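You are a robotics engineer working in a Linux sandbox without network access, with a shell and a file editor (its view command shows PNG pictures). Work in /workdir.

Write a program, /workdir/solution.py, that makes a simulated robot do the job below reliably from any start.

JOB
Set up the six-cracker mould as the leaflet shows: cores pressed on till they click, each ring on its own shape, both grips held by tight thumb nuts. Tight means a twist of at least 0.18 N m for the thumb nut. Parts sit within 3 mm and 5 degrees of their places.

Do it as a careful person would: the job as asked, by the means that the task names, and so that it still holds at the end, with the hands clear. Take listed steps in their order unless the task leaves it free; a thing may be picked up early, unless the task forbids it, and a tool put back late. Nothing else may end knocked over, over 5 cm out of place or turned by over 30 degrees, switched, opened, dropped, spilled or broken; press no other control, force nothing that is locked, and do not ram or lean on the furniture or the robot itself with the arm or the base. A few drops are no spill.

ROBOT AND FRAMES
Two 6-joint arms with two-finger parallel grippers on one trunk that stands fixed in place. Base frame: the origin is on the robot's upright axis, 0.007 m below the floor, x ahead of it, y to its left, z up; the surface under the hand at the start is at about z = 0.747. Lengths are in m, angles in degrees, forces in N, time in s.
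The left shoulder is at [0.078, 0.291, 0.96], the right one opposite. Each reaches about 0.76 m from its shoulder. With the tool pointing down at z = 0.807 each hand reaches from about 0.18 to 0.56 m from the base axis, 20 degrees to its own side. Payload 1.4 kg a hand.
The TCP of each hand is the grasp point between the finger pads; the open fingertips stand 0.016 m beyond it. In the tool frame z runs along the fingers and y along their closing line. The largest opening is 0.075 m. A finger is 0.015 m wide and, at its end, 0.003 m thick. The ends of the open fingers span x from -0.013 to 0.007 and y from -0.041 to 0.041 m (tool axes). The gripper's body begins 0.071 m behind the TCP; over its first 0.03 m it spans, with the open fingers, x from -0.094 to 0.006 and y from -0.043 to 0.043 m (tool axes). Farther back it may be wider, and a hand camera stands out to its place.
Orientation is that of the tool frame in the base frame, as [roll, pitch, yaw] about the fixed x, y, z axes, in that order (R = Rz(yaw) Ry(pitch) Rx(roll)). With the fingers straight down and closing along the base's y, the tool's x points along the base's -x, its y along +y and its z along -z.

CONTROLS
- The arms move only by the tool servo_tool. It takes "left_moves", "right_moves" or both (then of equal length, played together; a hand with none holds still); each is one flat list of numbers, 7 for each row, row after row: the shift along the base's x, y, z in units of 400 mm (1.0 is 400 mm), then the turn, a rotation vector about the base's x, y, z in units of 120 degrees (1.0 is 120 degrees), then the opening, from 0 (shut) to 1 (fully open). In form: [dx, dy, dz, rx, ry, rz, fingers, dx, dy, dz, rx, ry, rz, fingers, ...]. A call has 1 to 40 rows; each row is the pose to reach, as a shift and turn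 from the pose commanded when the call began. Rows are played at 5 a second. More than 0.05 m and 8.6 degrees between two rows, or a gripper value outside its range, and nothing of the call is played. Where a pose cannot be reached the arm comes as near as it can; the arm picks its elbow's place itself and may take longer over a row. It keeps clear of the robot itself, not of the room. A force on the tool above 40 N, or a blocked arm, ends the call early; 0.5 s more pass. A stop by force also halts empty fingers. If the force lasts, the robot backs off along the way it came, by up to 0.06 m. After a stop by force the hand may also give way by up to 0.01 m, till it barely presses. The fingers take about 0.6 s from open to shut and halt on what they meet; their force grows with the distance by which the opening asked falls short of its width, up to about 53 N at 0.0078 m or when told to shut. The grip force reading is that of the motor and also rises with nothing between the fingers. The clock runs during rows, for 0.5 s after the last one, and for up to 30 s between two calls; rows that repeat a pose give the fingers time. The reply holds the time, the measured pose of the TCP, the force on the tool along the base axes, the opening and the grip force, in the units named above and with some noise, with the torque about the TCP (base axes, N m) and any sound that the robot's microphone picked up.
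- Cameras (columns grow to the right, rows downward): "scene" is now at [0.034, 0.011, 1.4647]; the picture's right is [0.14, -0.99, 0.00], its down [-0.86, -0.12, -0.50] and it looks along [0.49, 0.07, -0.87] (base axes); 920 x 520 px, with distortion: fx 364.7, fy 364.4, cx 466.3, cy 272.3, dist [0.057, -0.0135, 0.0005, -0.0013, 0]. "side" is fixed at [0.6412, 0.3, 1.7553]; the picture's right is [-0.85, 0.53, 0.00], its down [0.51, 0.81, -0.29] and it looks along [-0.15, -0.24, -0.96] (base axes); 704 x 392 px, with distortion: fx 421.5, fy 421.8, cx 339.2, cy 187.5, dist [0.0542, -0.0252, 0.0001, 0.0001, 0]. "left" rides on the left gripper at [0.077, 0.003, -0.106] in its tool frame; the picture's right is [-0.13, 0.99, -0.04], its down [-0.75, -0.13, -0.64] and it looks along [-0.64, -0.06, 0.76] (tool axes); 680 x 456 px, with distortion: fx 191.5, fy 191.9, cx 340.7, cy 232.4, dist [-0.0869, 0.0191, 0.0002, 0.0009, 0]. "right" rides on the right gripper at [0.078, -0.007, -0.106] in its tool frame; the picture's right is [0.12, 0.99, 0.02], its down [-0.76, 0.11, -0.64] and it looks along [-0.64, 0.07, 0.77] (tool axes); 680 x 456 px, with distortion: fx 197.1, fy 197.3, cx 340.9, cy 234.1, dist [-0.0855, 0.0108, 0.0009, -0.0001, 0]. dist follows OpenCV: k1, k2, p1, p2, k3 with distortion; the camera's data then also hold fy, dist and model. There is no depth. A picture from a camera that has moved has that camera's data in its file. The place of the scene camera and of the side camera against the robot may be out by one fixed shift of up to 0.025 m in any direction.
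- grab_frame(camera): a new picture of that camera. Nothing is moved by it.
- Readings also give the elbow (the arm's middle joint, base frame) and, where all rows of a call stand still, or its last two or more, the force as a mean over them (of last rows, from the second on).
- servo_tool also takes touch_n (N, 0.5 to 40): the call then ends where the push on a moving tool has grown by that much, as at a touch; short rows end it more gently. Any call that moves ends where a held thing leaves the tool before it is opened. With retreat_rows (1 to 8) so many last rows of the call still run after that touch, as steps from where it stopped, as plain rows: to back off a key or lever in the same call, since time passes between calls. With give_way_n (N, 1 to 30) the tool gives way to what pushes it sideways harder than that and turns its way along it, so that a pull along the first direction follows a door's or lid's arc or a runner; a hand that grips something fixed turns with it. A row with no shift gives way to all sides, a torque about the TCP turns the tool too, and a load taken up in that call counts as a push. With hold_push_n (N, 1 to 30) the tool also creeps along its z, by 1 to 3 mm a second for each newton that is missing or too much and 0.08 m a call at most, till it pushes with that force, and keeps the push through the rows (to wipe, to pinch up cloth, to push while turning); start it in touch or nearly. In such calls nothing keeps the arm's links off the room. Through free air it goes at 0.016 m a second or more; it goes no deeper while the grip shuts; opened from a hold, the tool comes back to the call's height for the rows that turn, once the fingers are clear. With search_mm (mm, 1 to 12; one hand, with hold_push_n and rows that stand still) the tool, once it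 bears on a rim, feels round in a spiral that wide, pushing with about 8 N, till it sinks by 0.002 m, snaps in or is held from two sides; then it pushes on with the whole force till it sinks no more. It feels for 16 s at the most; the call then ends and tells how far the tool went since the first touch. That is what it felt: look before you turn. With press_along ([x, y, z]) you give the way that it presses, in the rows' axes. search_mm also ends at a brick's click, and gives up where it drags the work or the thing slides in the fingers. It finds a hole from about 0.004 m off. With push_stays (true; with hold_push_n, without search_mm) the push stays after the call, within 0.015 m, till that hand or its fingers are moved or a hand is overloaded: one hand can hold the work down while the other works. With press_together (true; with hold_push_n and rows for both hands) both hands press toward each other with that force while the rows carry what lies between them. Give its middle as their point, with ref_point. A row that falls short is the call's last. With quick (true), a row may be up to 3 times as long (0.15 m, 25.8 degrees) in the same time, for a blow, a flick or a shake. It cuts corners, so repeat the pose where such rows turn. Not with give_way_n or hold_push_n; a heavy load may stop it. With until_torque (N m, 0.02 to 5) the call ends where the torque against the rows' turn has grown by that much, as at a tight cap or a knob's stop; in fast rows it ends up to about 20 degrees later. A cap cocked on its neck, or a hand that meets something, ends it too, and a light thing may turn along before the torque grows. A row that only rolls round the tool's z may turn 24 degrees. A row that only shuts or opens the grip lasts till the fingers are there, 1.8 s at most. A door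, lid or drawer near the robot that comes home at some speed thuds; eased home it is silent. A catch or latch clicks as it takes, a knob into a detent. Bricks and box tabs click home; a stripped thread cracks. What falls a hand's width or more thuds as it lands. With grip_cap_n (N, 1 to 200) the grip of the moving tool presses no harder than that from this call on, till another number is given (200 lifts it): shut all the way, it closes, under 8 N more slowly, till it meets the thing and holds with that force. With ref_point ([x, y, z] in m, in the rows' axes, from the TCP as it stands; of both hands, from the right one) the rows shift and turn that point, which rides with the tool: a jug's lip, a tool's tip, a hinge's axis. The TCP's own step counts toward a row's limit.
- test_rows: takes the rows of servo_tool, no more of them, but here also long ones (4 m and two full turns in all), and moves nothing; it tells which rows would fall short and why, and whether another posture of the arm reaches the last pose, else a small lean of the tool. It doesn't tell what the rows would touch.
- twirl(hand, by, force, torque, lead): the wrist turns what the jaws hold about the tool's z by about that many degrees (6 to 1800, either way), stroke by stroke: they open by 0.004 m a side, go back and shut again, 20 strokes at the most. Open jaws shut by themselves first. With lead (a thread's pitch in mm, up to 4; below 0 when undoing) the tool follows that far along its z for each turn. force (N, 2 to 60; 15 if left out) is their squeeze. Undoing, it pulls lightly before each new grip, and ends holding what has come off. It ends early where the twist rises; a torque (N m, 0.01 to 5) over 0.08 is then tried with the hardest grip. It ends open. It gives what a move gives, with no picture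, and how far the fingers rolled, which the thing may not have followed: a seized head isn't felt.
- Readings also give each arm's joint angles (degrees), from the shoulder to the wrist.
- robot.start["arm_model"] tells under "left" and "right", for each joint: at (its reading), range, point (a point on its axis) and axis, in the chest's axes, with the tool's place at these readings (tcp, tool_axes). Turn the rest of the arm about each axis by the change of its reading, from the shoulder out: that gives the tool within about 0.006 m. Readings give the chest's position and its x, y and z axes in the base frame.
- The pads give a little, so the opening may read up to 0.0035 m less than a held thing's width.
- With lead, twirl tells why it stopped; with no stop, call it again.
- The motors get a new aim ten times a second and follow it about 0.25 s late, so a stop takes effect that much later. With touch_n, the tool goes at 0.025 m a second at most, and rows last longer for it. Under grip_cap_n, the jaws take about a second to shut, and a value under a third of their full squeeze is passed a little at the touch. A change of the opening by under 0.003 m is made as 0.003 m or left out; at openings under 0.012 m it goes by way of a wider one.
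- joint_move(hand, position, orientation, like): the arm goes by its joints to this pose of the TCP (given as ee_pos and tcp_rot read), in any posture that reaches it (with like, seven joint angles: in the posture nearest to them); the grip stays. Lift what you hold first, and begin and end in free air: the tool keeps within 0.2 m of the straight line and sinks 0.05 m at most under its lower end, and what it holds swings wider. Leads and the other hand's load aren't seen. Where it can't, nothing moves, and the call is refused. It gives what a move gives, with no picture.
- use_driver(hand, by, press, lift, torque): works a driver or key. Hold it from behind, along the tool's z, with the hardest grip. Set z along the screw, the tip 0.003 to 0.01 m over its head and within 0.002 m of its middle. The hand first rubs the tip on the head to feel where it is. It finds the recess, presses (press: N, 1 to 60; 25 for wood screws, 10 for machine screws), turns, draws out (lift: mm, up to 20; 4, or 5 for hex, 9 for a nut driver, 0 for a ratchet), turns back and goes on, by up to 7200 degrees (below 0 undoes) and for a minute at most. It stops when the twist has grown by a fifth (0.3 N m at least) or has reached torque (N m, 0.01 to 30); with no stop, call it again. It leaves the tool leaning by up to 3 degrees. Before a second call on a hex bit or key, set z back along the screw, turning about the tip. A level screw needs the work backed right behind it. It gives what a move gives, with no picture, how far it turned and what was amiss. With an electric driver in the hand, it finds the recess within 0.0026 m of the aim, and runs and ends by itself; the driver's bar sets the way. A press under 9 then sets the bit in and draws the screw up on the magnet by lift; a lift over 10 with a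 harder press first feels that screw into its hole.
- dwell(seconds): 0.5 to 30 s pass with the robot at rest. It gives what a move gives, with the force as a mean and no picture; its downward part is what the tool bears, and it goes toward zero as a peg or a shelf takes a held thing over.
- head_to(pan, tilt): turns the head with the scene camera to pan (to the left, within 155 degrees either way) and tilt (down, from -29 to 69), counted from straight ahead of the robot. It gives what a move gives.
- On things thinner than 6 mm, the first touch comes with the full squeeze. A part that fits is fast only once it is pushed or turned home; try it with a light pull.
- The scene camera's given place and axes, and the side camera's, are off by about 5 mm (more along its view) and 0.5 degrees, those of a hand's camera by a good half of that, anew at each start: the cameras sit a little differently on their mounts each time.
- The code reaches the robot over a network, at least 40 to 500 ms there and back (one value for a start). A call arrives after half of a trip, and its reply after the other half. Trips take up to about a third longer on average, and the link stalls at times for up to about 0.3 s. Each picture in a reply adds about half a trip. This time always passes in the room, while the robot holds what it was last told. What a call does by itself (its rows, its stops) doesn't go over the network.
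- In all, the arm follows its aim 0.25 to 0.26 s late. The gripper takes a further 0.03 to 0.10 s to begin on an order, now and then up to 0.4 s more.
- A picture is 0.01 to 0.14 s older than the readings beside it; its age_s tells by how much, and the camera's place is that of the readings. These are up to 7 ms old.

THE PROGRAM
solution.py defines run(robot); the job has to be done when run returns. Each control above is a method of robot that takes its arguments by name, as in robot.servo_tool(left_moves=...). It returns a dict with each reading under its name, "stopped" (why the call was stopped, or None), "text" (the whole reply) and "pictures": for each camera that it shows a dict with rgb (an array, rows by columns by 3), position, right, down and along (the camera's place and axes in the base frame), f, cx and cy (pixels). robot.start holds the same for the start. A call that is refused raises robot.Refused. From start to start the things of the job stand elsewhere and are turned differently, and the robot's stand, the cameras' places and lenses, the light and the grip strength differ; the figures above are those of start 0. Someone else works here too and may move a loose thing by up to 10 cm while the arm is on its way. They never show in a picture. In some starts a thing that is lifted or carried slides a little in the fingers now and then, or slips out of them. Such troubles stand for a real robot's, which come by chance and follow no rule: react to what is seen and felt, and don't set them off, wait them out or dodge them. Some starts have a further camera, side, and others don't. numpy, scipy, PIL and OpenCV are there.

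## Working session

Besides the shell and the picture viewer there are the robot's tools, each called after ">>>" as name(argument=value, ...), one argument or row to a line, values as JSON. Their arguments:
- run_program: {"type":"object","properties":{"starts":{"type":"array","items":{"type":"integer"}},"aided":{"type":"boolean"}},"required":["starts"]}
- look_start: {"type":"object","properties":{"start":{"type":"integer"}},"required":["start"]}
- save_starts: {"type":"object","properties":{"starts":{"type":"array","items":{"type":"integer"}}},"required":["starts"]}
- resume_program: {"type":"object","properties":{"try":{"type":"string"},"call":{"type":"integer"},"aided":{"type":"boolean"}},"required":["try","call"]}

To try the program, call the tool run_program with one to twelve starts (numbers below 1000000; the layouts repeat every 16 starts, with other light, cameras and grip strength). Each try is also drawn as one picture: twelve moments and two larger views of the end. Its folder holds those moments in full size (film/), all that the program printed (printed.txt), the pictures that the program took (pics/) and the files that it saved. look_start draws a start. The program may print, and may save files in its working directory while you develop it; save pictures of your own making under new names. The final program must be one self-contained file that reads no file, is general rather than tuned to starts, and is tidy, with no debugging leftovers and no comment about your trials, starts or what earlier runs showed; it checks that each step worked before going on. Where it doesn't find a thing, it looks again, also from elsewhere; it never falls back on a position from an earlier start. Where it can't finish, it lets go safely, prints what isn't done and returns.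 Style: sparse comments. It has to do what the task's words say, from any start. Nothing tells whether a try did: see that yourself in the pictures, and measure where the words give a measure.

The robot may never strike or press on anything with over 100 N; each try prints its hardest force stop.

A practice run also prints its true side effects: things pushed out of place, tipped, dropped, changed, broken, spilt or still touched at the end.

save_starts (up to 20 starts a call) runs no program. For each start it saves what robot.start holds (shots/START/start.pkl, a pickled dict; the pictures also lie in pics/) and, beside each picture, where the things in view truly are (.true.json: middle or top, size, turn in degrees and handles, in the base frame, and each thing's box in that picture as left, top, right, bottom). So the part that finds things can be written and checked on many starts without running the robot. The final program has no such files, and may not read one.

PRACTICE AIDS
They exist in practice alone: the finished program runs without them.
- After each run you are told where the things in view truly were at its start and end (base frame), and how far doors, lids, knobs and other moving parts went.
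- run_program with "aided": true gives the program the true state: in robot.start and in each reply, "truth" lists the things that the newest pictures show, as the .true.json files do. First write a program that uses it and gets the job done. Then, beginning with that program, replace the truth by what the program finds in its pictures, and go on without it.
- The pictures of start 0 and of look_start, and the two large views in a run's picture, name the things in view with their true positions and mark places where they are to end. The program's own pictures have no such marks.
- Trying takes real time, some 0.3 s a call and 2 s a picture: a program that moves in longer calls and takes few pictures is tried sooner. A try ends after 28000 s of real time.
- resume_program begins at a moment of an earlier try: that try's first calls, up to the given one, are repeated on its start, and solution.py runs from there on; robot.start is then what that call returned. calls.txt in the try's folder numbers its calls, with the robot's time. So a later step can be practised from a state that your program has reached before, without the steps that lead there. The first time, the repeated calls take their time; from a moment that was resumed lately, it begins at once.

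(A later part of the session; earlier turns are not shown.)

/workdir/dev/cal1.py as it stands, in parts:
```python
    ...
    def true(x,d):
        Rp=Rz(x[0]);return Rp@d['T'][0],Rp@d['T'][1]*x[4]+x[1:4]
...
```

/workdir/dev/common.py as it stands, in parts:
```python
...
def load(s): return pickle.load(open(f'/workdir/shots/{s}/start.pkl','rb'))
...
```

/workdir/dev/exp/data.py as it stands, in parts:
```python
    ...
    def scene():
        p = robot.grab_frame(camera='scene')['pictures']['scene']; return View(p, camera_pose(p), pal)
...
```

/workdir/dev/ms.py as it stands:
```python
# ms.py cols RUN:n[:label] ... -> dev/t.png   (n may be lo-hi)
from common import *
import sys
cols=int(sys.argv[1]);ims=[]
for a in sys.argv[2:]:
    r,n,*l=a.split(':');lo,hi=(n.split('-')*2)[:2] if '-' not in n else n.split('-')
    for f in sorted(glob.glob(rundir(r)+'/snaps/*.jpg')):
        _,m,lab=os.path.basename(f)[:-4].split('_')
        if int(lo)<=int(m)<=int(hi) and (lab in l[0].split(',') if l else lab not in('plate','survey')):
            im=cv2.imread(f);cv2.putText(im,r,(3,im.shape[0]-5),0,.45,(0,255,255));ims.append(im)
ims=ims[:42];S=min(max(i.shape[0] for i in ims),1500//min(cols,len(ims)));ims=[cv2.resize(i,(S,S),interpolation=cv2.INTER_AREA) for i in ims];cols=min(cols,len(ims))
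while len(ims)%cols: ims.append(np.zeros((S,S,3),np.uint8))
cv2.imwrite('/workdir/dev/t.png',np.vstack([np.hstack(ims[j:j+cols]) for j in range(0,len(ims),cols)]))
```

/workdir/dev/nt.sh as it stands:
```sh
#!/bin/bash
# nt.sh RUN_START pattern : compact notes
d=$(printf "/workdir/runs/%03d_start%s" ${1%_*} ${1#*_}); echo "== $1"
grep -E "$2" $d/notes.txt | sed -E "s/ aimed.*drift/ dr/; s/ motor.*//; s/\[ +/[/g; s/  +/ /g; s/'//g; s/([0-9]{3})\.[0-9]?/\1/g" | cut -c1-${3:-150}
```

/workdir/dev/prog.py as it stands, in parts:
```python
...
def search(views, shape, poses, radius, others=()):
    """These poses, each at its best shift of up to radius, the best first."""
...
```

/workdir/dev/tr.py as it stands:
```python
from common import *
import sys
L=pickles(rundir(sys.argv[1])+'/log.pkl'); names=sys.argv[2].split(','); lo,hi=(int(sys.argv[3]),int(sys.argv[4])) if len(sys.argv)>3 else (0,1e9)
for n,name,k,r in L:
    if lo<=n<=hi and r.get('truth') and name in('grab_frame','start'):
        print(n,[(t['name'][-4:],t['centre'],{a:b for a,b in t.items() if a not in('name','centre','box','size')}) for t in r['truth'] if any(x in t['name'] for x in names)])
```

View /workdir/start0/pics/000_scene.png

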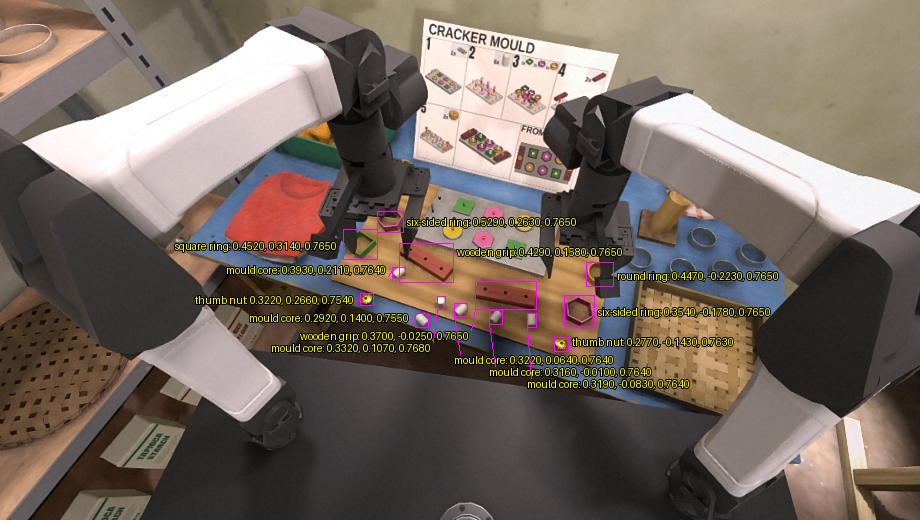

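```bash
cd /workdir && ls runs | grep 031; ls runs/031_start6 | head -50; dev/nt.sh 31_6 'MOVE|TROUBLE|STATE|hook|slide|short|audit|END|^k ' 170 | tail -50
```

```text
031_start1
031_start11
031_start12
031_start2
031_start4
031_start5
031_start6
031_start8
calls.txt
film
film.png
kept
log.pkl
notes.txt
pics
printed.txt
snaps
solution.py
state_1009.pkl
state_1026.pkl
state_1046.pkl
state_1066.pkl
state_1086.pkl
state_1103.pkl
state_1120.pkl
state_1140.pkl
state_1157.pkl
state_1177.pkl
state_1197.pkl
state_121.pkl
state_1217.pkl
state_1237.pkl
state_1257.pkl
state_1277.pkl
state_1294.pkl
state_1314.pkl
state_1334.pkl
state_1354.pkl
state_1371.pkl
state_1388.pkl
state_1408.pkl
state_1425.pkl
state_1445.pkl
state_1465.pkl
state_1485.pkl
state_1502.pkl
state_151.pkl
state_1522.pkl
state_1542.pkl
state_1559.pkl
state_1579.pkl
state_1596.pkl
state_1616.pkl
state_178.pkl
state_202.pkl
state_256.pkl
state_302.pkl
state_322.pkl
MOVE 1388 nut [434 287 760] tilt 0 cost 1.5 (left, 20, 4, None, [434, 285, 771], 0, 20)
STATE 1408 6 6 0 0
MOVE 1408 grip [479 130 762] tilt 0 cost inf False
MOVE 1408 grip [498 -48.1 763 ] tilt 0 cost inf False
MOVE 1408 nut [435 287 760] tilt 0 cost 1.5 (left, 20, -3, None, [434, 285, 771], 0, 20)
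STATE 1425 6 6 0 0
MOVE 1425 grip [479 130 762] tilt 0 cost inf False
MOVE 1425 grip [498 -48.1 763 ] tilt 0 cost inf False
MOVE 1425 nut [436 286 760] tilt 0 cost 1.5 (left, 20, -3, None, [434, 285, 771], 0, 20)
STATE 1445 6 6 0 0
MOVE 1445 grip [479 130 762] tilt 0 cost inf False
MOVE 1445 grip [498 -48.1 763 ] tilt 0 cost inf False
MOVE 1445 nut [435 287 760] tilt 0 cost 1.5 (left, 20, 0, None, [434, 285, 771], 0, 20)
STATE 1465 6 6 0 0
MOVE 1465 grip [479 130 762] tilt 0 cost inf False
MOVE 1465 grip [498 -48.1 763 ] tilt 0 cost inf False
MOVE 1465 nut [434 286 760] tilt 0 cost 1.5 (left, 20, -8, None, [434, 285, 771], 0, 20)
STATE 1485 6 6 0 0
MOVE 1485 grip [479 130 762] tilt 0 cost inf False
MOVE 1485 grip [498 -48.1 763 ] tilt 0 cost inf False
MOVE 1485 nut [433 287 760] tilt 0 cost 1.5 (left, 20, 0, None, [434, 285, 771], 0, 20)
STATE 1502 6 6 0 0
MOVE 1502 grip [479 130 762] tilt 0 cost inf False
MOVE 1502 grip [498 -48.1 763 ] tilt 0 cost inf False
MOVE 1502 nut [436 286 760] tilt 0 cost 1.5 (left, 20, -1, None, [434, 285, 771], 0, 20)
STATE 1522 6 6 0 0
MOVE 1522 grip [479 130 762] tilt 0 cost inf False
MOVE 1522 grip [498 -48.1 763 ] tilt 0 cost inf False
MOVE 1522 nut [436 285 760] tilt 0 cost 1.5 (left, 20, 1, None, [434, 285, 771], 0, 20)
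STATE 1542 6 6 0 0
MOVE 1542 grip [479 130 762] tilt 0 cost inf False
MOVE 1542 grip [498 -48.1 763 ] tilt 0 cost inf False
MOVE 1542 nut [436 285 760] tilt 0 cost 1.5 (left, 20, -1, None, [434, 285, 771], 0, 20)
STATE 1559 6 6 0 0
MOVE 1559 grip [479 130 762] tilt 0 cost inf False
MOVE 1559 grip [498 -48.1 763 ] tilt 0 cost inf False
MOVE 1559 nut [433 286 760] tilt 0 cost 1.5 (left, 20, 3, None, [434, 285, 771], 0, 20)
STATE 1579 6 6 0 0
MOVE 1579 grip [479 130 762] tilt 0 cost inf False
MOVE 1579 grip [498 -48.1 763 ] tilt 0 cost inf False
MOVE 1579 nut [435 286 760] tilt 0 cost 1.5 (left, 20, -4, None, [434, 285, 771], 0, 20)
STATE 1596 6 6 0 0
MOVE 1596 grip [479 130 762] tilt 0 cost inf False
MOVE 1596 grip [498 -48. 763 ] tilt 0 cost inf False
MOVE 1596 nut [435 286 760] tilt 0 cost 1.5 (left, 20, -8, None, [434, 285, 771], 0, 20)
STATE 1616 6 6 0 0
MOVE 1616 grip [479 130 762] tilt 0 cost inf False
MOVE 1616 grip [498 -48. 763 ] tilt 0 cost inf False
MOVE 1616 nut [435 285 760] tilt 0 cost 1.5 (left, 20, 2, None, [434, 285, 771], 0, 20)
END calls 1621 t 2495 real 3301 cpu 142 not done: [left grip, right grip, left nut, right nut]
```

```bash
cd /workdir && for s in 6 11 12 8; do ls runs/031_start$s/snaps | grep survey | tail -1; done; python3 dev/ms.py 3 31_6:1600-1700:survey 31_11:$(ls runs/031_start11/snaps | grep survey | tail -1 | cut -d_ -f2):survey 31_12:$(ls runs/031_start12/snaps | grep survey | tail -1 | cut -d_ -f2):survey 31_8:$(ls runs/031_start8/snaps | grep survey | tail -1 | cut -d_ -f2):survey 31_4:$(ls runs/031_start4/snaps | grep survey | tail -1 | cut -d_ -f2):survey 31_2:$(ls runs/031_start2/snaps | grep survey | tail -1 | cut -d_ -f2):survey
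```

```text
0716_1615_survey.jpg
0672_1513_survey.jpg
0664_1489_survey.jpg
0280_647_survey.jpg
```

View /workdir/dev/t.png

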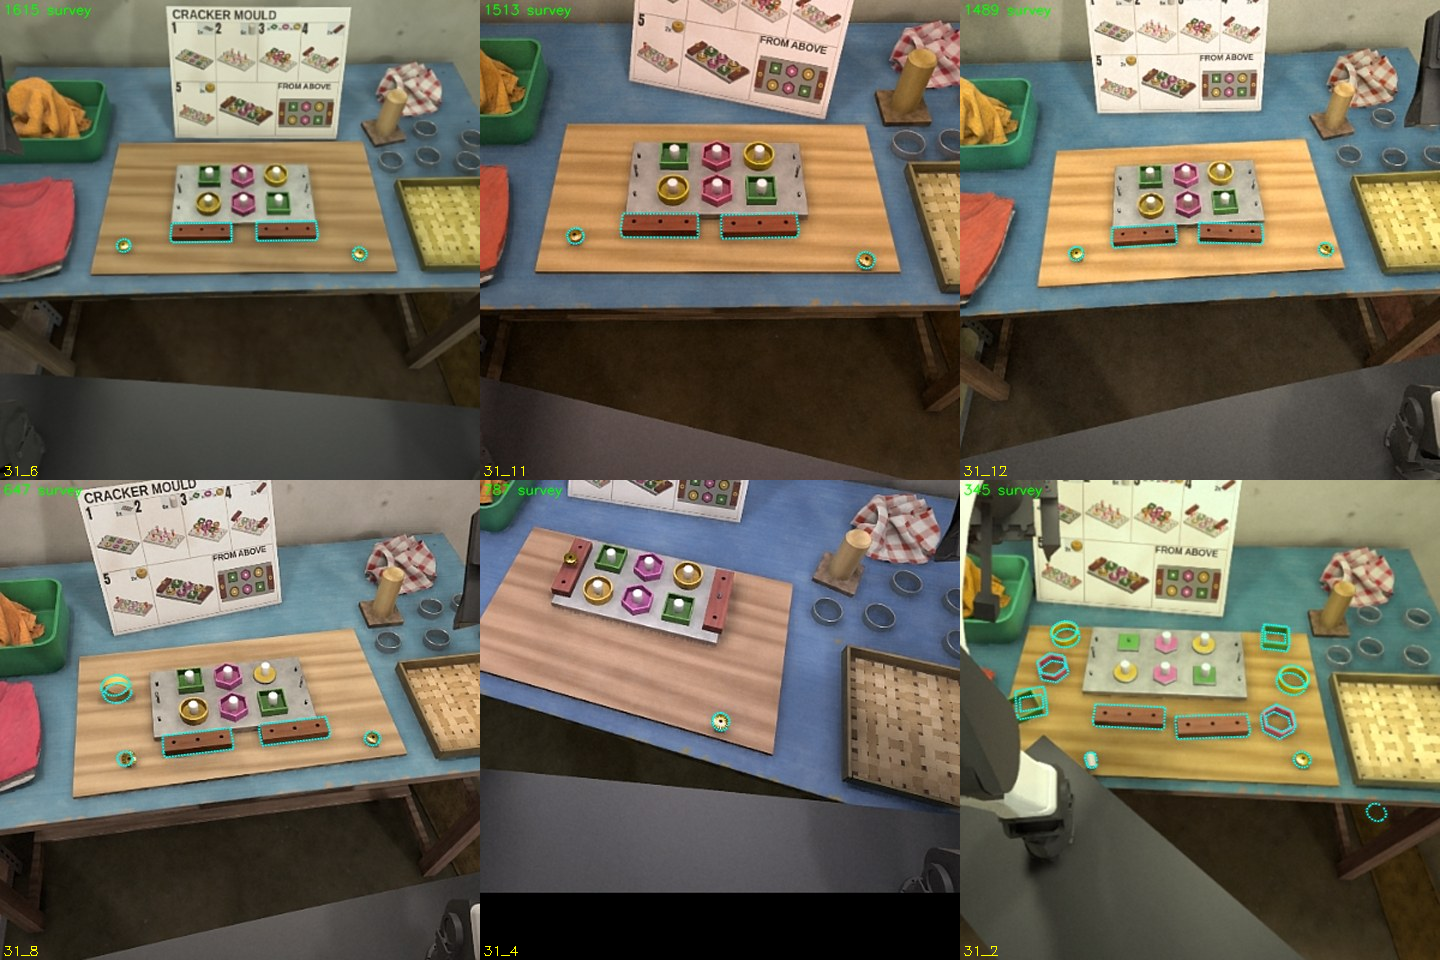

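```bash
cd /workdir && cat > dev/k1.py <<'EOF'
import re,glob,sys,collections
rows=collections.defaultdict(list)
for run in sys.argv[1:]:
  for f in sorted(glob.glob(f'/workdir/runs/{int(run):03d}_start*/notes.txt')):
    cur=None
    for l in open(f):
        if l.startswith('MOVE'):
            m=re.search(r"MOVE (\d+) (\w+).*\('(\w+)', (-?\d+), (-?\d+), '([^']*)'",l)
            cur=None
            if m and m[6]!='None':
                cur=dict(run=f.split('/')[-2][1:].replace('_start','_'),n=m[1],pecks=0,wig=0,merit=[],lean=int(m[4]));rows[('ring' if m[2] in('green','pink','yellow') else m[2],int(m[4]))].append(cur)
        elif cur and l.startswith('  peck'): cur['pecks']+=1
        elif cur and l.startswith('  wiggle'): cur['wig']+=1
        elif cur and l.startswith('  held'): cur['merit'].append(float(re.search(r'merit (\S+)',l)[1]))
for k in sorted(rows):
    r=rows[k];print(k,len(r),' '.join(f"{c['pecks']}{'w'*c['wig']}({int(100*c['merit'][-1]) if c['merit'] else ''})" for c in r))
EOF
python3 dev/k1.py 31; dev/nt.sh 31_4 'MOVE|TROUBLE|peck|wiggle|confirm|tighten|held|plate seen' 170 | tail -48
```

```text
('core', 10) 1 2(40)
('core', 15) 1 2(50)
('core', 20) 7 1(53) 2(47) 1(87) 1(57) 1(46) 1(46) 1(59)
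('core', 25) 7 1(44) 0() 2(59) 1(82) 1(70) 2(53) 1(44)
('core', 30) 9 2(55) 1(64) 2(48) 1(40) 1(73) 1(75) 1(54) 1(56) 1(78)
('core', 35) 8 2(44) 3(68) 2(67) 1(73) 1(45) 1(56) 2(42) 1(62)
('core', 40) 17 1(52) 2(42) 1(63) 1(46) 2(28) 1(56) 0() 3(28) 3(69) 1(69) 1(33) 4(13) 1(39) 1(47) 1(57) 1(28) 2(51)
('core', 50) 1 2(12)
('grip', 20) 1 1(60)
('grip', 25) 1 1w(75)
('nut', 20) 1 7(56)
('ring', 20) 7 1w(46) 1(47) 1(42) 1(40) 0() 3www(34) 1w(41)
('ring', 25) 4 1(46) 1(34) 1w(43) 1(40)
('ring', 30) 6 1(44) 1w(36) 1(38) 1(48) 1(42) 1(55)
('ring', 35) 2 3www(38) 1(55)
('ring', 40) 5 1(73) 1(4) 3www(53) 1w(72) 1(26)
('ring', 45) 3 2ww(37) 8wwwwwwww(72) 1w(48)
('ring', 50) 4 1w(0) 1(39) 1(61) 1(8)
 plate seen [-1.3 -1.1 -0.1 -2.1 3.2 5.1]
 held [-0. -0. 0.1] [0. 0.1 -0.1] merit 0.81 gap -0.6
 peck 675 grip [-0.1 -0.5 9. ] dr [0. 0.]
 held [0. 0. 0.4] [0. -0.7 -0. ] merit 0.75 gap -0.6
 wiggle 678 grip [-0.6 -0.7 0.4]
 confirm 682 right grip [-0.1 -0. -0.7] tilt 0.6 merit 0.88
MOVE 685 grip [382 -38.3 772] tilt 0 cost 0.2 (left, 20, -107, left grip, [564, 177, 797], -13, 20)
 held [0.7 -0. 1.6] [0. -0.7 -0. ] merit 0.87 gap -0.6
 held [-0. -0. -0.1] [0. 0.2 0. ] merit 0.69 gap -0.6
 plate seen [-1.3 -0.6 -2.4 -3.7 -8.6 1.4]
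 held [-0. -0. 0.2] [0. 0.1 -0.1] merit 0.60 gap -0.6
 peck 698 grip [-0.8 0.5 1.8] dr [0. 0.]
 confirm 702 left grip [-0. -0.4 0.4] tilt 0.5 merit 0.63
MOVE 705 nut [398 258 769] tilt 0 cost 0.0 (left, 20, -8, left nut, [564, 177, 820], -13, 20)
 held [1.3 0.1 0.7] [-0. -0.4 -0. ] merit 0.78 gap -1.7
 held [0.1 0.1 1. ] [-0. -0.7 -0. ] merit 0.50 gap -1.7
 plate seen [-1.2 -0.9 -2.6 -3.6 -11. 2. ]
 held [0.1 0.1 1. ] [0. -0.3 -0. ] merit 0.62 gap -1.7
 peck 721 nut [-1.2 0.7 1.7] dr [0. 0.]
 held [0.1 0.1 1. ] [0. -0.6 -0. ] merit 0.61 gap -1.7
 peck 724 nut [-1.1 0.9 1.7] dr [-0.5 -1.3]
 held [0.1 0.1 1.1] [-0. -0.3 -0. ] merit 0.60 gap -1.7
 peck 727 nut [7.4 6.5 2.9] dr [-0.9 -2.6]
 held [0.3 0.2 0.9] [0. 2.1 0. ] merit 0.66 gap -1.7
 peck 730 nut [4.6 2.4 5.5] dr [0.2 -2. ]
 held [0.4 0.2 1. ] [0. 2.2 -0. ] merit 0.65 gap -1.8
 peck 733 nut [4.3 1.9 5.6] dr [1.2 -1.2]
 held [0.2 0. 0.9] [0. 0.6 -0. ] merit 0.58 gap -1.8
 peck 736 nut [0.5 -0. 11. ] dr [2.3 -0.7]
 held [0. 0.1 1.3] [0. -0.9 0. ] merit 0.57 gap -1.8
 peck 739 nut [0.6 0.5 0.4] dr [2.5 -0.7]
 confirm 743 left nut [0. 0.5 2.2] tilt 1.4 merit 0.72
tighten left nut left 25.0 [63. -91.]
TROUBLE 748 the hand does not find the plate [advance, tighten, plate_seen]
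tighten left nut left 25.0 [63. -91.]
TROUBLE 755 the hand does not find the plate [advance, tighten, plate_seen]
tighten left nut left 20.0 [56. -84.]
TROUBLE 762 the hand does not find the plate [advance, tighten, plate_seen]
tighten left nut left 15.0 [63. -91.]
TROUBLE 769 the hand does not find the plate [advance, tighten, plate_seen]
tighten left nut left 30.0 [63. -91.]
TROUBLE 776 the hand does not find the plate [advance, tighten, plate_seen]
tighten left nut left 35.0 [63. -91.]
TROUBLE 783 the hand does not find the plate [advance, tighten, plate_seen]
tighten left nut left 20.0 [56. -84.]
TROUBLE 790 the hand does not find the plate [advance, tighten, plate_seen]
 return self.tighten(seat) if seat.kind == "nut" else self.press_again(seat)
 File "solution.py", line 1816, in tighten
```

```bash
cd /workdir && python3 dev/ms.py 6 31_4:715-790:plate
```

```text
(no output)
```

View /workdir/dev/t.png

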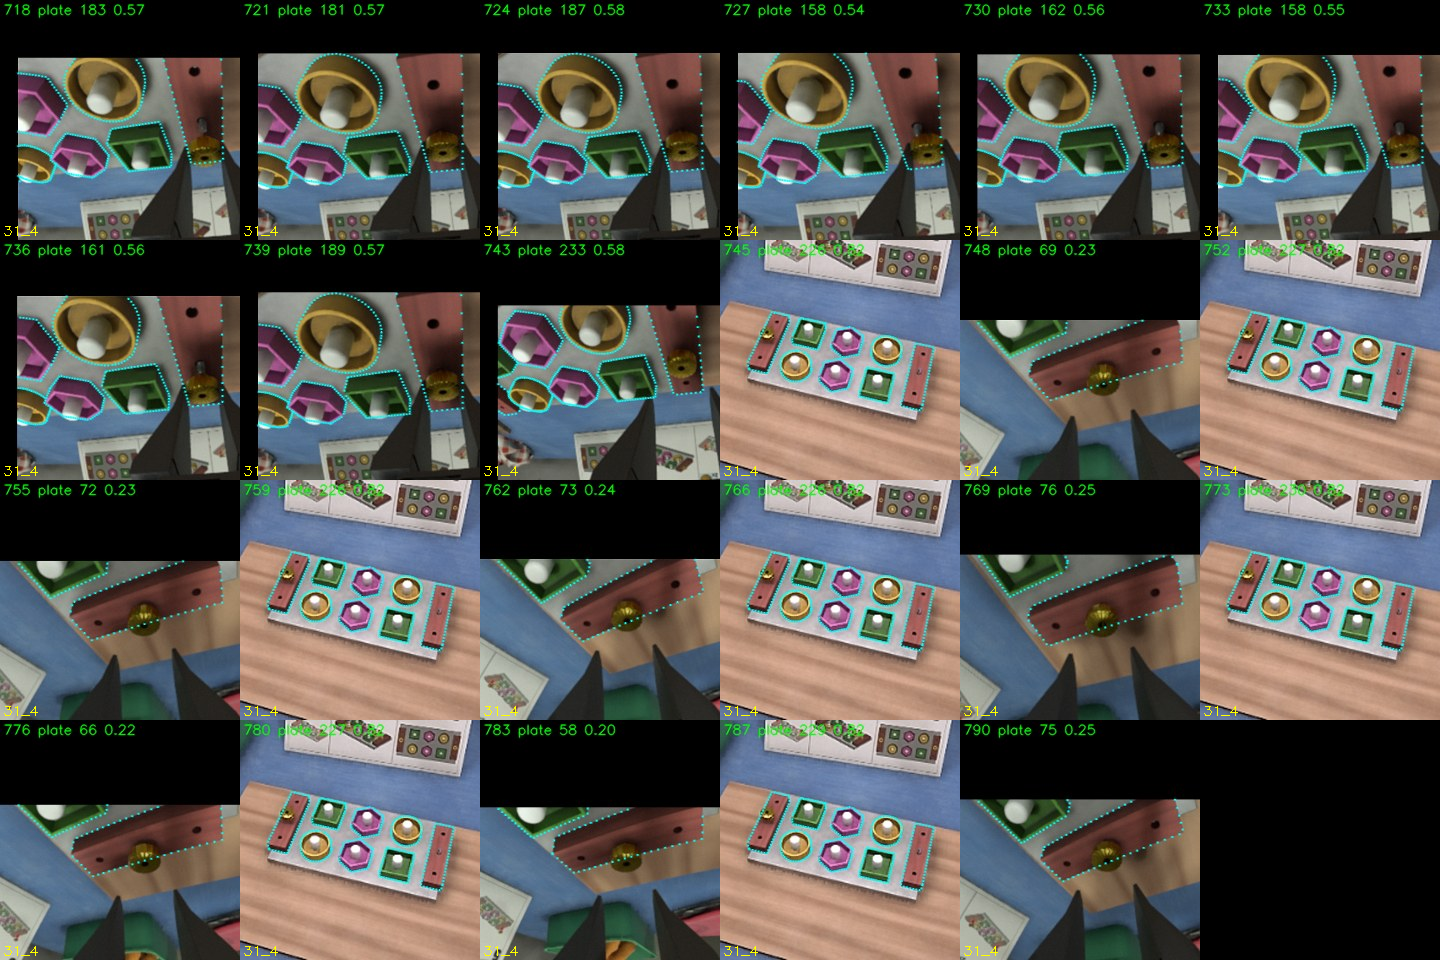

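```bash
cd /workdir && grep -E 'peck 7[23]' runs/031_start4/notes.txt; cat dev/lg.py; python3 dev/lg.py 31_4 left 714 742; python3 dev/tr.py 31_4 nut 715 745
```

```text
  peck 721 nut [-1.2  0.7  1.7] aimed [0. 4.] drift [0. 0.] motor [-1.4 -2.4  1.9]
  peck 724 nut [-1.1  0.9  1.7] aimed [0. 4.] drift [-0.5 -1.3] motor [-4.  -3.7  2. ]
  peck 727 nut [7.4 6.5 2.9] aimed [0. 4.] drift [-0.9 -2.6] motor [3.5 1.  2.9]
  peck 730 nut [4.6 2.4 5.5] aimed [0.8 0. ] drift [ 0.2 -2. ] motor [1.3 0.5 5.7]
  peck 733 nut [4.3 1.9 5.6] aimed [-0.8 -0. ] drift [ 1.2 -1.2] motor [3.5 1.6 6.1]
  peck 736 nut [ 0.5 -0.  11. ] aimed [0. 0.] drift [ 2.3 -0.7] motor [-0.1 -0.5 10.6]
  peck 739 nut [0.6 0.5 0.4] aimed [1.6 0. ] drift [ 2.5 -0.7] motor [-0.7  1.1  0.2]
from common import *
import sys
L=pickles(rundir(sys.argv[1])+'/log.pkl');a=sys.argv[2];lo,hi=int(sys.argv[3]),int(sys.argv[4])
for n,name,k,r in L:
    if lo<=n<=hi:
        if a+'_ee_pos' not in r: print(n,name,k.get('camera'),r.get('refused',''));continue
        print(n,name[:6],len(k.get(a+'_moves',[]))//7,r['t'],r[a+'_ee_pos'],np.delete(r[a+'_joint angles'],2),r[a+'_contact_force'],r[a+'_torque'],r[a+'_finger_gap'],(r['stopped'] or '')[:60],[l for l in r['text'].splitlines() if l.startswith('heard')])
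714 servo_ 5 1085.1 [0.3973, 0.2609, 0.8169] [  7.   18.8 121.7  21.6  89.5  -5. ] [1.3, -1.2, -2.3] [0.02, -0.03, 0.07] 0.0241  []
715 grab_frame left 
716 servo_ 7 1087.2 [0.5623, 0.1924, 0.8555] [12.2 49.8 61.7 48.2 90.4  0.2] [-1.7, 1.0, 0.4] [-0.01, 0.03, 0.04] 0.0241  []
717 servo_ 5 1088.8 [0.5626, 0.1892, 0.8326] [13.8 52.4 62.1 46.2 95.1  3. ] [-0.1, 0.1, 1.7] [0.0, 0.03, -0.06] 0.0241  []
718 grab_frame left 
719 servo_ 5 1090.5 [0.5608, 0.1908, 0.816] [13.6 52.5 66.  41.9 94.9  2.9] [-1.1, 0.5, 1.5] [0.09, 0.07, 0.0] 0.0241  []
720 servo_ 3 1091.7 [0.5607, 0.1924, 0.816] [13.4 52.4 66.2 41.8 94.6  2.7] [3.5, -1.9, 2.0] [0.13, 0.03, 0.02] 0.0241  []
721 grab_frame left 
722 servo_ 6 1093.7 [0.5592, 0.1917, 0.8159] [13.4 52.5 65.9 42.5 94.4  2.7] [-3.0, 1.3, 1.6] [-0.01, 0.07, -0.05] 0.0241  []
723 servo_ 3 1094.9 [0.5589, 0.1929, 0.816] [13.3 52.5 65.8 42.7 94.3  2.6] [-0.5, -0.9, 2.8] [-0.07, -0.08, 0.03] 0.0241  []
724 grab_frame left 
725 servo_ 6 1096.8 [0.5675, 0.1936, 0.8198] [13.1 52.7 64.8 41.8 94.7  2.5] [3.8, -0.6, 0.8] [-0.05, 0.09, -0.08] 0.0241  []
726 servo_ 3 1098.0 [0.5675, 0.1959, 0.817] [12.9 52.9 65.2 41.4 94.8  2.2] [-1.1, 0.8, 2.1] [0.03, -0.01, 0.0] 0.0241  []
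727 grab_frame left 
728 servo_ 6 1099.9 [0.5682, 0.1894, 0.8169] [13.6 53.8 63.4 42.6 95.   2.8] [-1.0, 0.7, 3.6] [-0.03, 0.09, -0.05] 0.0241  []
729 servo_ 3 1101.1 [0.568, 0.1907, 0.8168] [13.5 53.6 63.7 42.3 95.   2.8] [2.5, -0.6, 5.6] [-0.04, 0.02, 0.01] 0.0241  []
730 grab_frame left 
731 servo_ 6 1103.0 [0.5682, 0.1891, 0.8171] [13.8 53.4 64.3 41.8 95.4  3.2] [-2.3, 1.3, 2.5] [-0.05, -0.01, -0.06] 0.0241  []
732 servo_ 3 1104.2 [0.5681, 0.1907, 0.8169] [13.6 53.1 64.8 41.4 95.2  2.9] [4.7, -1.0, 5.0] [-0.06, 0.07, 0.03] 0.024  []
733 grab_frame left 
734 servo_ 6 1106.1 [0.5647, 0.1881, 0.8218] [13.8 53.1 63.5 43.6 95.   3. ] [4.7, -1.5, 8.0] [-0.12, 0.01, -0.02] 0.024  []
735 servo_ 3 1107.3 [0.5645, 0.1893, 0.8212] [13.7 52.6 64.6 42.6 94.9  2.9] [-1.8, 0.8, 6.2] [-0.06, 0.11, 0.02] 0.024  []
736 grab_frame left 
737 servo_ 6 1109.2 [0.5583, 0.1905, 0.818] [13.8 51.9 66.6 42.1 95.   3.1] [2.9, -0.5, 0.9] [-0.04, 0.02, -0.06] 0.024  []
738 servo_ 3 1110.4 [0.5585, 0.1919, 0.8157] [13.6 51.9 67.  41.5 94.8  2.9] [1.5, -0.4, 3.9] [-0.05, -0.01, 0.05] 0.024  []
739 grab_frame left 
740 servo_ 2 1111.5 [0.5588, 0.1916, 0.8165] [13.6 51.9 66.9 41.6 94.9  2.8] [1.5, 0.4, -0.3] [0.01, -0.06, 0.06] 0.024  []
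741 servo_ 3 1112.9 [0.5583, 0.1921, 0.8167] [13.6 52.  66.8 41.8 94.9  2.9] [-2.2, 0.7, -0.1] [0.0, 0.02, -0.01] 0.045  []
742 servo_ 4 1114.3 [0.5583, 0.1932, 0.8538] [12.2 48.7 64.1 46.8 90.3 -0.1] [7.4, -1.6, -0.4] [0.02, 0.05, 0.06] 0.045  []
715 [(' nut', [0.398, 0.259, 0.806], {'yaw': -64.0, 'tilt': 3, 'foot_top_z': [0.798, 0.815]}), (' nut', [0.283, -0.089, 0.764], {'yaw': -142.0, 'tilt': 0, 'foot_top_z': [0.757, 0.772]})]
718 [(' nut', [0.564, 0.195, 0.821], {'yaw': -61.0, 'tilt': 0, 'foot_top_z': [0.814, 0.828]}), (' nut', [0.283, -0.089, 0.764], {'yaw': -142.0, 'tilt': 0, 'foot_top_z': [0.757, 0.772]})]
721 [(' nut', [0.562, 0.195, 0.805], {'yaw': -61.0, 'tilt': 0, 'foot_top_z': [0.797, 0.812]}), (' nut', [0.283, -0.089, 0.764], {'yaw': -142.0, 'tilt': 0, 'foot_top_z': [0.757, 0.772]})]
724 [(' nut', [0.56, 0.196, 0.805], {'yaw': -61.0, 'tilt': 0, 'foot_top_z': [0.797, 0.812]}), (' nut', [0.283, -0.089, 0.764], {'yaw': -142.0, 'tilt': 0, 'foot_top_z': [0.757, 0.772]})]
727 [(' nut', [0.569, 0.2, 0.806], {'yaw': -60.0, 'tilt': 1, 'foot_top_z': [0.798, 0.814]}), (' nut', [0.283, -0.089, 0.764], {'yaw': -142.0, 'tilt': 0, 'foot_top_z': [0.757, 0.772]})]
730 [(' nut', [0.57, 0.196, 0.806], {'yaw': -60.0, 'tilt': 1, 'foot_top_z': [0.798, 0.813]}), (' nut', [0.283, -0.089, 0.764], {'yaw': -142.0, 'tilt': 0, 'foot_top_z': [0.757, 0.772]})]
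733 [(' nut', [0.57, 0.195, 0.806], {'yaw': -60.0, 'tilt': 1, 'foot_top_z': [0.798, 0.813]}), (' nut', [0.283, -0.089, 0.764], {'yaw': -142.0, 'tilt': 0, 'foot_top_z': [0.757, 0.772]})]
736 [(' nut', [0.566, 0.194, 0.811], {'yaw': -60.0, 'tilt': 0, 'foot_top_z': [0.803, 0.818]}), (' nut', [0.283, -0.089, 0.764], {'yaw': -142.0, 'tilt': 0, 'foot_top_z': [0.757, 0.772]})]
739 [(' nut', [0.56, 0.196, 0.805], {'yaw': -60.0, 'tilt': 0, 'foot_top_z': [0.797, 0.812]}), (' nut', [0.283, -0.089, 0.764], {'yaw': -142.0, 'tilt': 0, 'foot_top_z': [0.757, 0.772]})]
743 [(' nut', [0.56, 0.196, 0.805], {'yaw': -60.0, 'tilt': 0, 'foot_top_z': [0.797, 0.812]}), (' nut', [0.283, -0.089, 0.764], {'yaw': -142.0, 'tilt': 0, 'foot_top_z': [0.757, 0.772]})]
745 [(' nut', [0.56, 0.196, 0.805], {'yaw': -60.0, 'tilt': 0, 'foot_top_z': [0.797, 0.812]}), (' nut', [0.283, -0.089, 0.764], {'yaw': -142.0, 'tilt': 0, 'foot_top_z': [0.757, 0.772]})]
```

```bash
cd /workdir && dev/nt.sh 31_8 'MOVE|TROUBLE|hook|drawn|audit|locate' 190 | tail -52 | head -40; for s in 6 11 12; do dev/nt.sh 31_$s 'hook|drawn' 100; done
```

```text
 locate green [-0.2 0. 0.3] tilt 0 merit 0.65
MOVE 451 green [564 108 762] tilt 0 cost 1.5 (right, 50, 0, near right green ring, [561, -203, 786], -2, 50)
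 locate green [-0.6 -0. 0.4] tilt 0 merit 0.86
 locate green [-2.6 -0.3 2. ] tilt 0 merit 0.71
 locate green [-0.2 -0. 0.2] tilt 0 merit 0.62
MOVE 475 pink [653 -344 762] tilt 0 cost 0.2 (right, 30, 7, near middle pink ring, [566, -127, 787], -2, 30)
 locate pink [0.2 0. -0.2] tilt 0 merit 0.95
 locate pink [-0. -0. 0.] tilt 0 merit 0.81
MOVE 495 pink [657 89.3 762] tilt 0 cost 3.2 (left, 45, 5, None, [560, 87.0, 772], 45, 45)
 locate pink [0.5 -0. -0.5] tilt 0 merit 0.94
 locate pink [0.6 -0.1 -0.5] tilt 0 merit 0.85
MOVE 509 pink [565 90.6 762] tilt 0 cost 0.5 (right, 40, 44, far middle pink ring, [643, -130, 787], -2, 40)
 locate pink [-0.1 -0.8 0.6] tilt 0 merit 0.94
 locate pink [-1.4 -1.7 1.9] tilt 0 merit 0.82
 locate pink [0.3 0.5 -0.5] tilt 0 merit 0.87
MOVE 533 green [718 -374 762] tilt 0 cost 1.1 (right, 50, -27, far left green ring, [644, -54.5, 786], -2, 50)
 locate green [0.2 -0.1 -0.1] tilt 0 merit 0.91
 locate green [-0.1 0.1 0. ] tilt 0 merit 0.82
 locate green [0.4 -0.2 -0.3] tilt 0 merit 0.81
 locate green [0.2 0. -0.1] tilt 0 merit 0.86
MOVE 559 yellow [730 85.4 762] tilt 0 cost inf False
hook yellow left distance 0.704 3.0 48.0 -90.0
 locate yellow [0.2 1.9 -0.4] tilt 0 merit 0.53
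 hooked [1.5 0.9 3.7]
 drawn [1. 0.9 -1.3]
audit 569 MISSED yellow [0.653, 0.074, 0.781] t90; EXTRA yellow [0.666 0.092 0.763]
MOVE 570 yellow [666 92.3 762] tilt 0 cost 3.6 (left, 40, -15, None, [561, 78.3, 772], -59, 40)
TROUBLE 572 a yellow is not where it was seen [advance, deliver, take, locate]
audit 576 MISSED yellow [0.653, 0.074, 0.781] t90; EXTRA yellow [0.666 0.092 0.763]
MOVE 577 yellow [666 92.2 762] tilt 0 cost 3.6 (left, 40, -16, None, [561, 78.3, 772], -59, 40)
TROUBLE 579 a yellow is not where it was seen [advance, deliver, take, locate]
audit 583 MISSED yellow [0.653, 0.074, 0.781] t90
TROUBLE 597 no part for the far right yellow ring can be had [advance]
audit 601 MISSED yellow [0.653, 0.074, 0.781] t90; EXTRA yellow [0.666 0.092 0.763]
MOVE 602 yellow [666 92.2 762] tilt 0 cost 3.6 (left, 40, -12, None, [561, 78.3, 772], -59, 40)
TROUBLE 604 a yellow is not where it was seen [advance, deliver, take, locate]
audit 608 MISSED yellow [0.653, 0.074, 0.781] t90; EXTRA yellow [0.666 0.092 0.763]
MOVE 609 yellow [666 91.9 762] tilt 0 cost 3.6 (left, 40, -14, None, [561, 78.3, 772], -59, 40)
TROUBLE 611 a yellow is not where it was seen [advance, deliver, take, locate]
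audit 615 MISSED yellow [0.653, 0.074, 0.781] t90; EXTRA yellow [0.666 0.092 0.763]
== 31_6
hook green right distance 0.695 3.0 45.0 90.0
 hooked [0.6 -1.7 1.8]
 drawn [4.7 -0.8 5.3]
== 31_11
hook green right distance 0.714 3.0 50.0 90.0
 hooked [-0.9 0.8 0.7]
 drawn [0.6 -0.8 0.3]
hook green right distance 0.674 3.0 48.0 0.0
 hooked [-0. -1.1 1.2]
 drawn [5.6 1.8 7.5]
== 31_12
hook yellow left distance 0.705 3.0 48.0 -90.0
 hooked [0.8 -0.1 1.2]
 drawn [1.3 -0.2 0.3]
```

```bash
cd /workdir && python3 dev/ms.py 6 31_8:559-580 31_6:0-2000:hook 31_11:0-2000:hook 31_12:0-2000:hook; python3 dev/tr.py 31_8 round 558 572;  python3 dev/lg.py 31_8 left 559 569
```

```text
558 [('ring', [0.734, 0.068, 0.763], {'yaw': -46.0, 'tilt': 0, 'foot_top_z': [0.753, 0.773]}), ('ring', [0.57, -0.065, 0.779], {'yaw': 91.0, 'tilt': 0, 'foot_top_z': [0.769, 0.788]})]
561 [('ring', [0.734, 0.068, 0.763], {'yaw': -46.0, 'tilt': 0, 'foot_top_z': [0.753, 0.773]}), ('ring', [0.57, -0.065, 0.779], {'yaw': 91.0, 'tilt': 0, 'foot_top_z': [0.769, 0.788]})]
564 [('ring', [0.734, 0.068, 0.763], {'yaw': -46.0, 'tilt': 0, 'foot_top_z': [0.753, 0.773]}), ('ring', [0.57, -0.065, 0.779], {'yaw': 91.0, 'tilt': 0, 'foot_top_z': [0.769, 0.788]})]
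566 [('ring', [0.653, 0.074, 0.781], {'yaw': -100.0, 'tilt': 90, 'foot_top_z': [0.743, 0.819]}), ('ring', [0.57, -0.065, 0.779], {'yaw': 91.0, 'tilt': 0, 'foot_top_z': [0.769, 0.788]})]
569 [('ring', [0.653, 0.074, 0.781], {'yaw': -100.0, 'tilt': 90, 'foot_top_z': [0.743, 0.819]}), ('ring', [0.57, -0.065, 0.779], {'yaw': 91.0, 'tilt': 0, 'foot_top_z': [0.769, 0.788]})]
572 [('ring', [0.653, 0.074, 0.781], {'yaw': -100.0, 'tilt': 90, 'foot_top_z': [0.743, 0.819]}), ('ring', [0.57, -0.065, 0.779], {'yaw': 91.0, 'tilt': 0, 'foot_top_z': [0.769, 0.788]})]
559 dwell 0 919.1 [0.3563, 0.2987, 1.1251] [  0.4 -14.8  89.9  64.5  90.4   0.5] [1.4, -0.5, 1.4] [0.04, -0.06, 0.04] 0.0725  []
560 servo_ 18 923.6 [0.7336, 0.0673, 0.8643] [15.  69.5 46.6  7.9 87.8 88.8] [-6.3, 2.2, 0.8] [0.06, 0.04, 0.0] 0.0725  []
561 grab_frame left 
562 servo_ 3 925.5 [0.7346, 0.0663, 0.8656] [15.  69.8 46.1  7.9 87.4 89.1] [-7.0, 2.6, 1.0] [0.02, -0.01, 0.01] 0.0  []
563 servo_ 7 927.5 [0.722, 0.0697, 0.7918] [15.  76.3 45.7  7.6 87.3 89.1] [0.3, 0.2, 2.1] [0.0, 0.07, -0.05] 0.0  []
564 grab_frame left 
565 servo_ 20 932.3 [0.6201, 0.0733, 0.7857] [ 17.7  54.6  92.6 -17.2  89.5  91. ] [5.0, -1.7, -1.8] [0.01, 0.06, -0.04] 0.0  []
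566 grab_frame left 
567 servo_ 4 934.0 [0.6174, 0.0737, 0.8174] [16.7 50.2 90.7 -9.  85.5 88.4] [-1.4, -0.5, -2.4] [-0.04, -0.04, 0.05] 0.0  []
568 servo_ 16 937.8 [0.3558, 0.2977, 1.1242] [  0.3 -14.8  90.   64.5  89.8   0.3] [-0.5, -2.1, -1.2] [-0.04, -0.04, 0.05] 0.0  []
569 grab_frame scene 
```

View /workdir/dev/t.png

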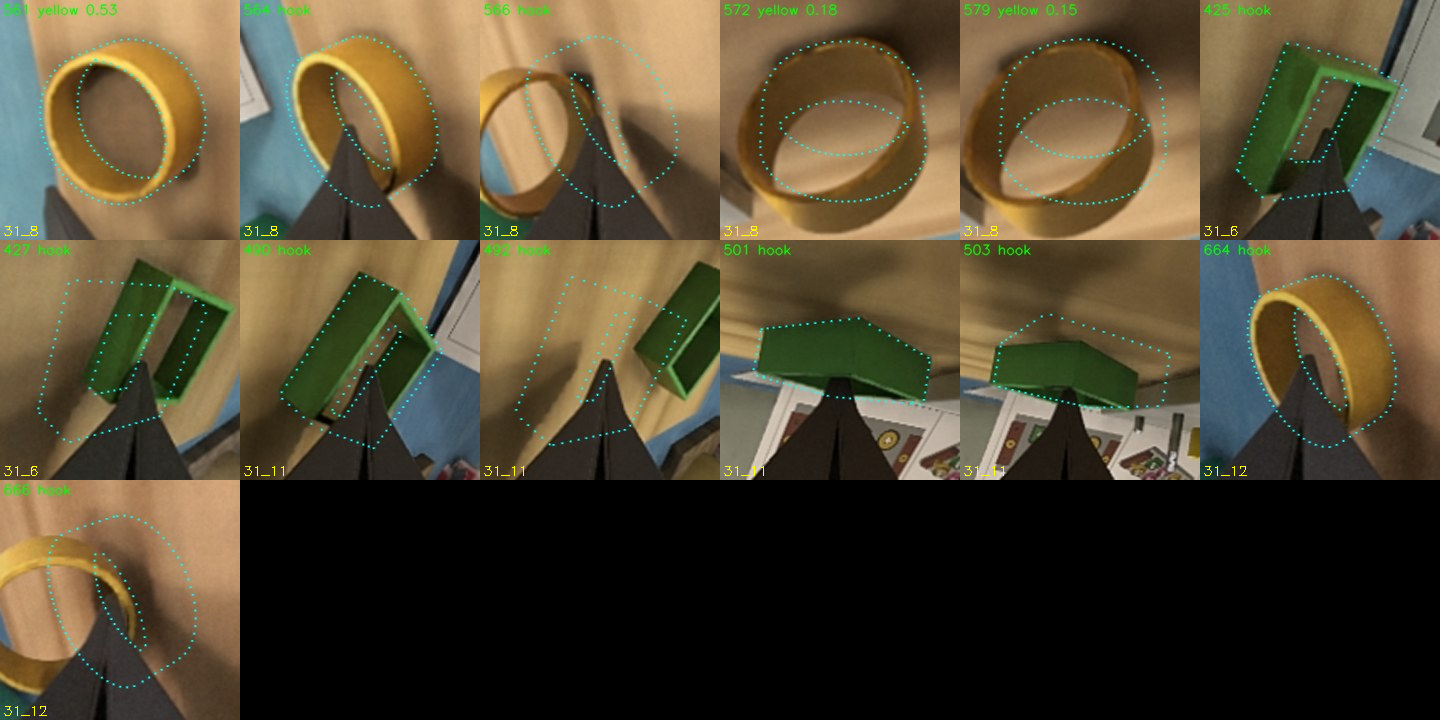

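```bash
cd /workdir
dev/nt.sh 31_2 'MOVE|TROUBLE|audit|hole|^k |DESYNC' 190 | tail -32; python3 - <<'EOF'
import json,glob,collections
c=collections.Counter()
for f in glob.glob('/workdir/shots/*/pics/*scene.true.json'):
    d=json.load(open(f)); d=d if isinstance(d,list) else d.get('things',d)
    for t in d:
        if any(k in t['name'] for k in('core','nut','grip','ring')) and 'tin' not in t['name']: c[t['name'],round(t.get('tilt',0)/15)*15]+=1
print(sorted(c.items()))
EOF
```

```text
 hole left lying cos 0.68 dark -0.13
MOVE 135 core [365 218 756] tilt 90 cost 3.3 (left, 40, 10, None, [381, 194, 768], -135, 40)
 hole left standing cos 0.61 dark 0.00
MOVE 156 core [382 194 760] tilt 0 cost 0.0 (left, 20, -20, far right core, [556, 404, 794], 8, 20)
audit 178 MISSED nut [0.167, 0.471, 0.753] t0; EXTRA nut [0.446 -0.021 0.745]
 hole left lying cos 0.58 dark 0.07
MOVE 185 core [301 326 756] tilt 90 cost 6.9 (left, 0, -30, None, [246, 498, 764], -240, 0)
 hole left lying cos 0.65 dark -0.25
MOVE 206 core [244 497 758] tilt 90 cost 2.2 (left, 45, -240, None, [372, 205, 768], -120, 40)
 hole left standing cos 0.59 dark -0.02
MOVE 224 core [375 209 761] tilt 0 cost 0.0 (left, 20, -10, near left core, [388, 479, 794], 23, 20)
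audit 246 MISSED nut [0.167, 0.471, 0.753] t0; EXTRA nut [0.464 -0.041 0.745]
 hole left lying cos 0.68 dark 0.51
MOVE 253 core [334 260 755] tilt 90 cost 1.9 (left, -35, -61, None, [352, 231, 769], 59, 50)
 hole left standing cos 0.60 dark -0.02
MOVE 271 core [355 237 760] tilt 0 cost 0.0 (left, 15, -13, near middle core, [440, 416, 794], 23, 15)
audit 296 MISSED nut [0.167, 0.471, 0.753] t0; EXTRA nut [0.464 -0.041 0.745]
TROUBLE 298 stopped in row 12 (left hand): the arm was blocked (arm near the robots body); the commanded pose is now the measured one [advance, deliver, inspect, look_at, approach, route, sw
audit 303 MISSED nut [0.167, 0.471, 0.753] t0; EXTRA nut [0.464 -0.041 0.745]
TROUBLE 305 a move fell short [advance, deliver, inspect, look_at, approach, route, swing, servo]
audit 310 MISSED nut [0.167, 0.471, 0.753] t0; EXTRA nut [0.463 -0.041 0.745]
TROUBLE 312 a move fell short [advance, deliver, inspect, look_at, approach, route, swing, servo]
audit 317 MISSED nut [0.167, 0.471, 0.753] t0; EXTRA nut [0.463 -0.041 0.745]
TROUBLE 319 a move fell short [advance, deliver, inspect, look_at, approach, route, swing, servo]
audit 324 MISSED nut [0.167, 0.471, 0.753] t0; EXTRA nut [0.463 -0.041 0.745]
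TROUBLE 326 a move fell short [advance, deliver, inspect, look_at, approach, route, swing, servo]
audit 331 MISSED nut [0.167, 0.471, 0.753] t0; EXTRA nut [0.463 -0.04 0.745]
TROUBLE 333 a move fell short [advance, deliver, inspect, look_at, approach, route, swing, servo]
audit 338 MISSED nut [0.167, 0.471, 0.753] t0; EXTRA nut [0.463 -0.04 0.745]
TROUBLE 340 a move fell short [advance, deliver, inspect, look_at, approach, route, swing, servo]
audit 345 MISSED nut [0.167, 0.471, 0.753] t0; EXTRA nut [0.463 -0.04 0.745]
TROUBLE 347 a move fell short [advance, deliver, inspect, look_at, approach, route, swing, servo]
[(('mould core', 0), 68), (('mould core', 90), 148), (('round ring', 0), 60), (('round ring', 15), 12), (('six-sided ring', 0), 72), (('square ring', 0), 68), (('square ring', 15), 4), (('thumb nut', 0), 69), (('thumb nut', 45), 3), (('wooden grip', 0), 72)]
```

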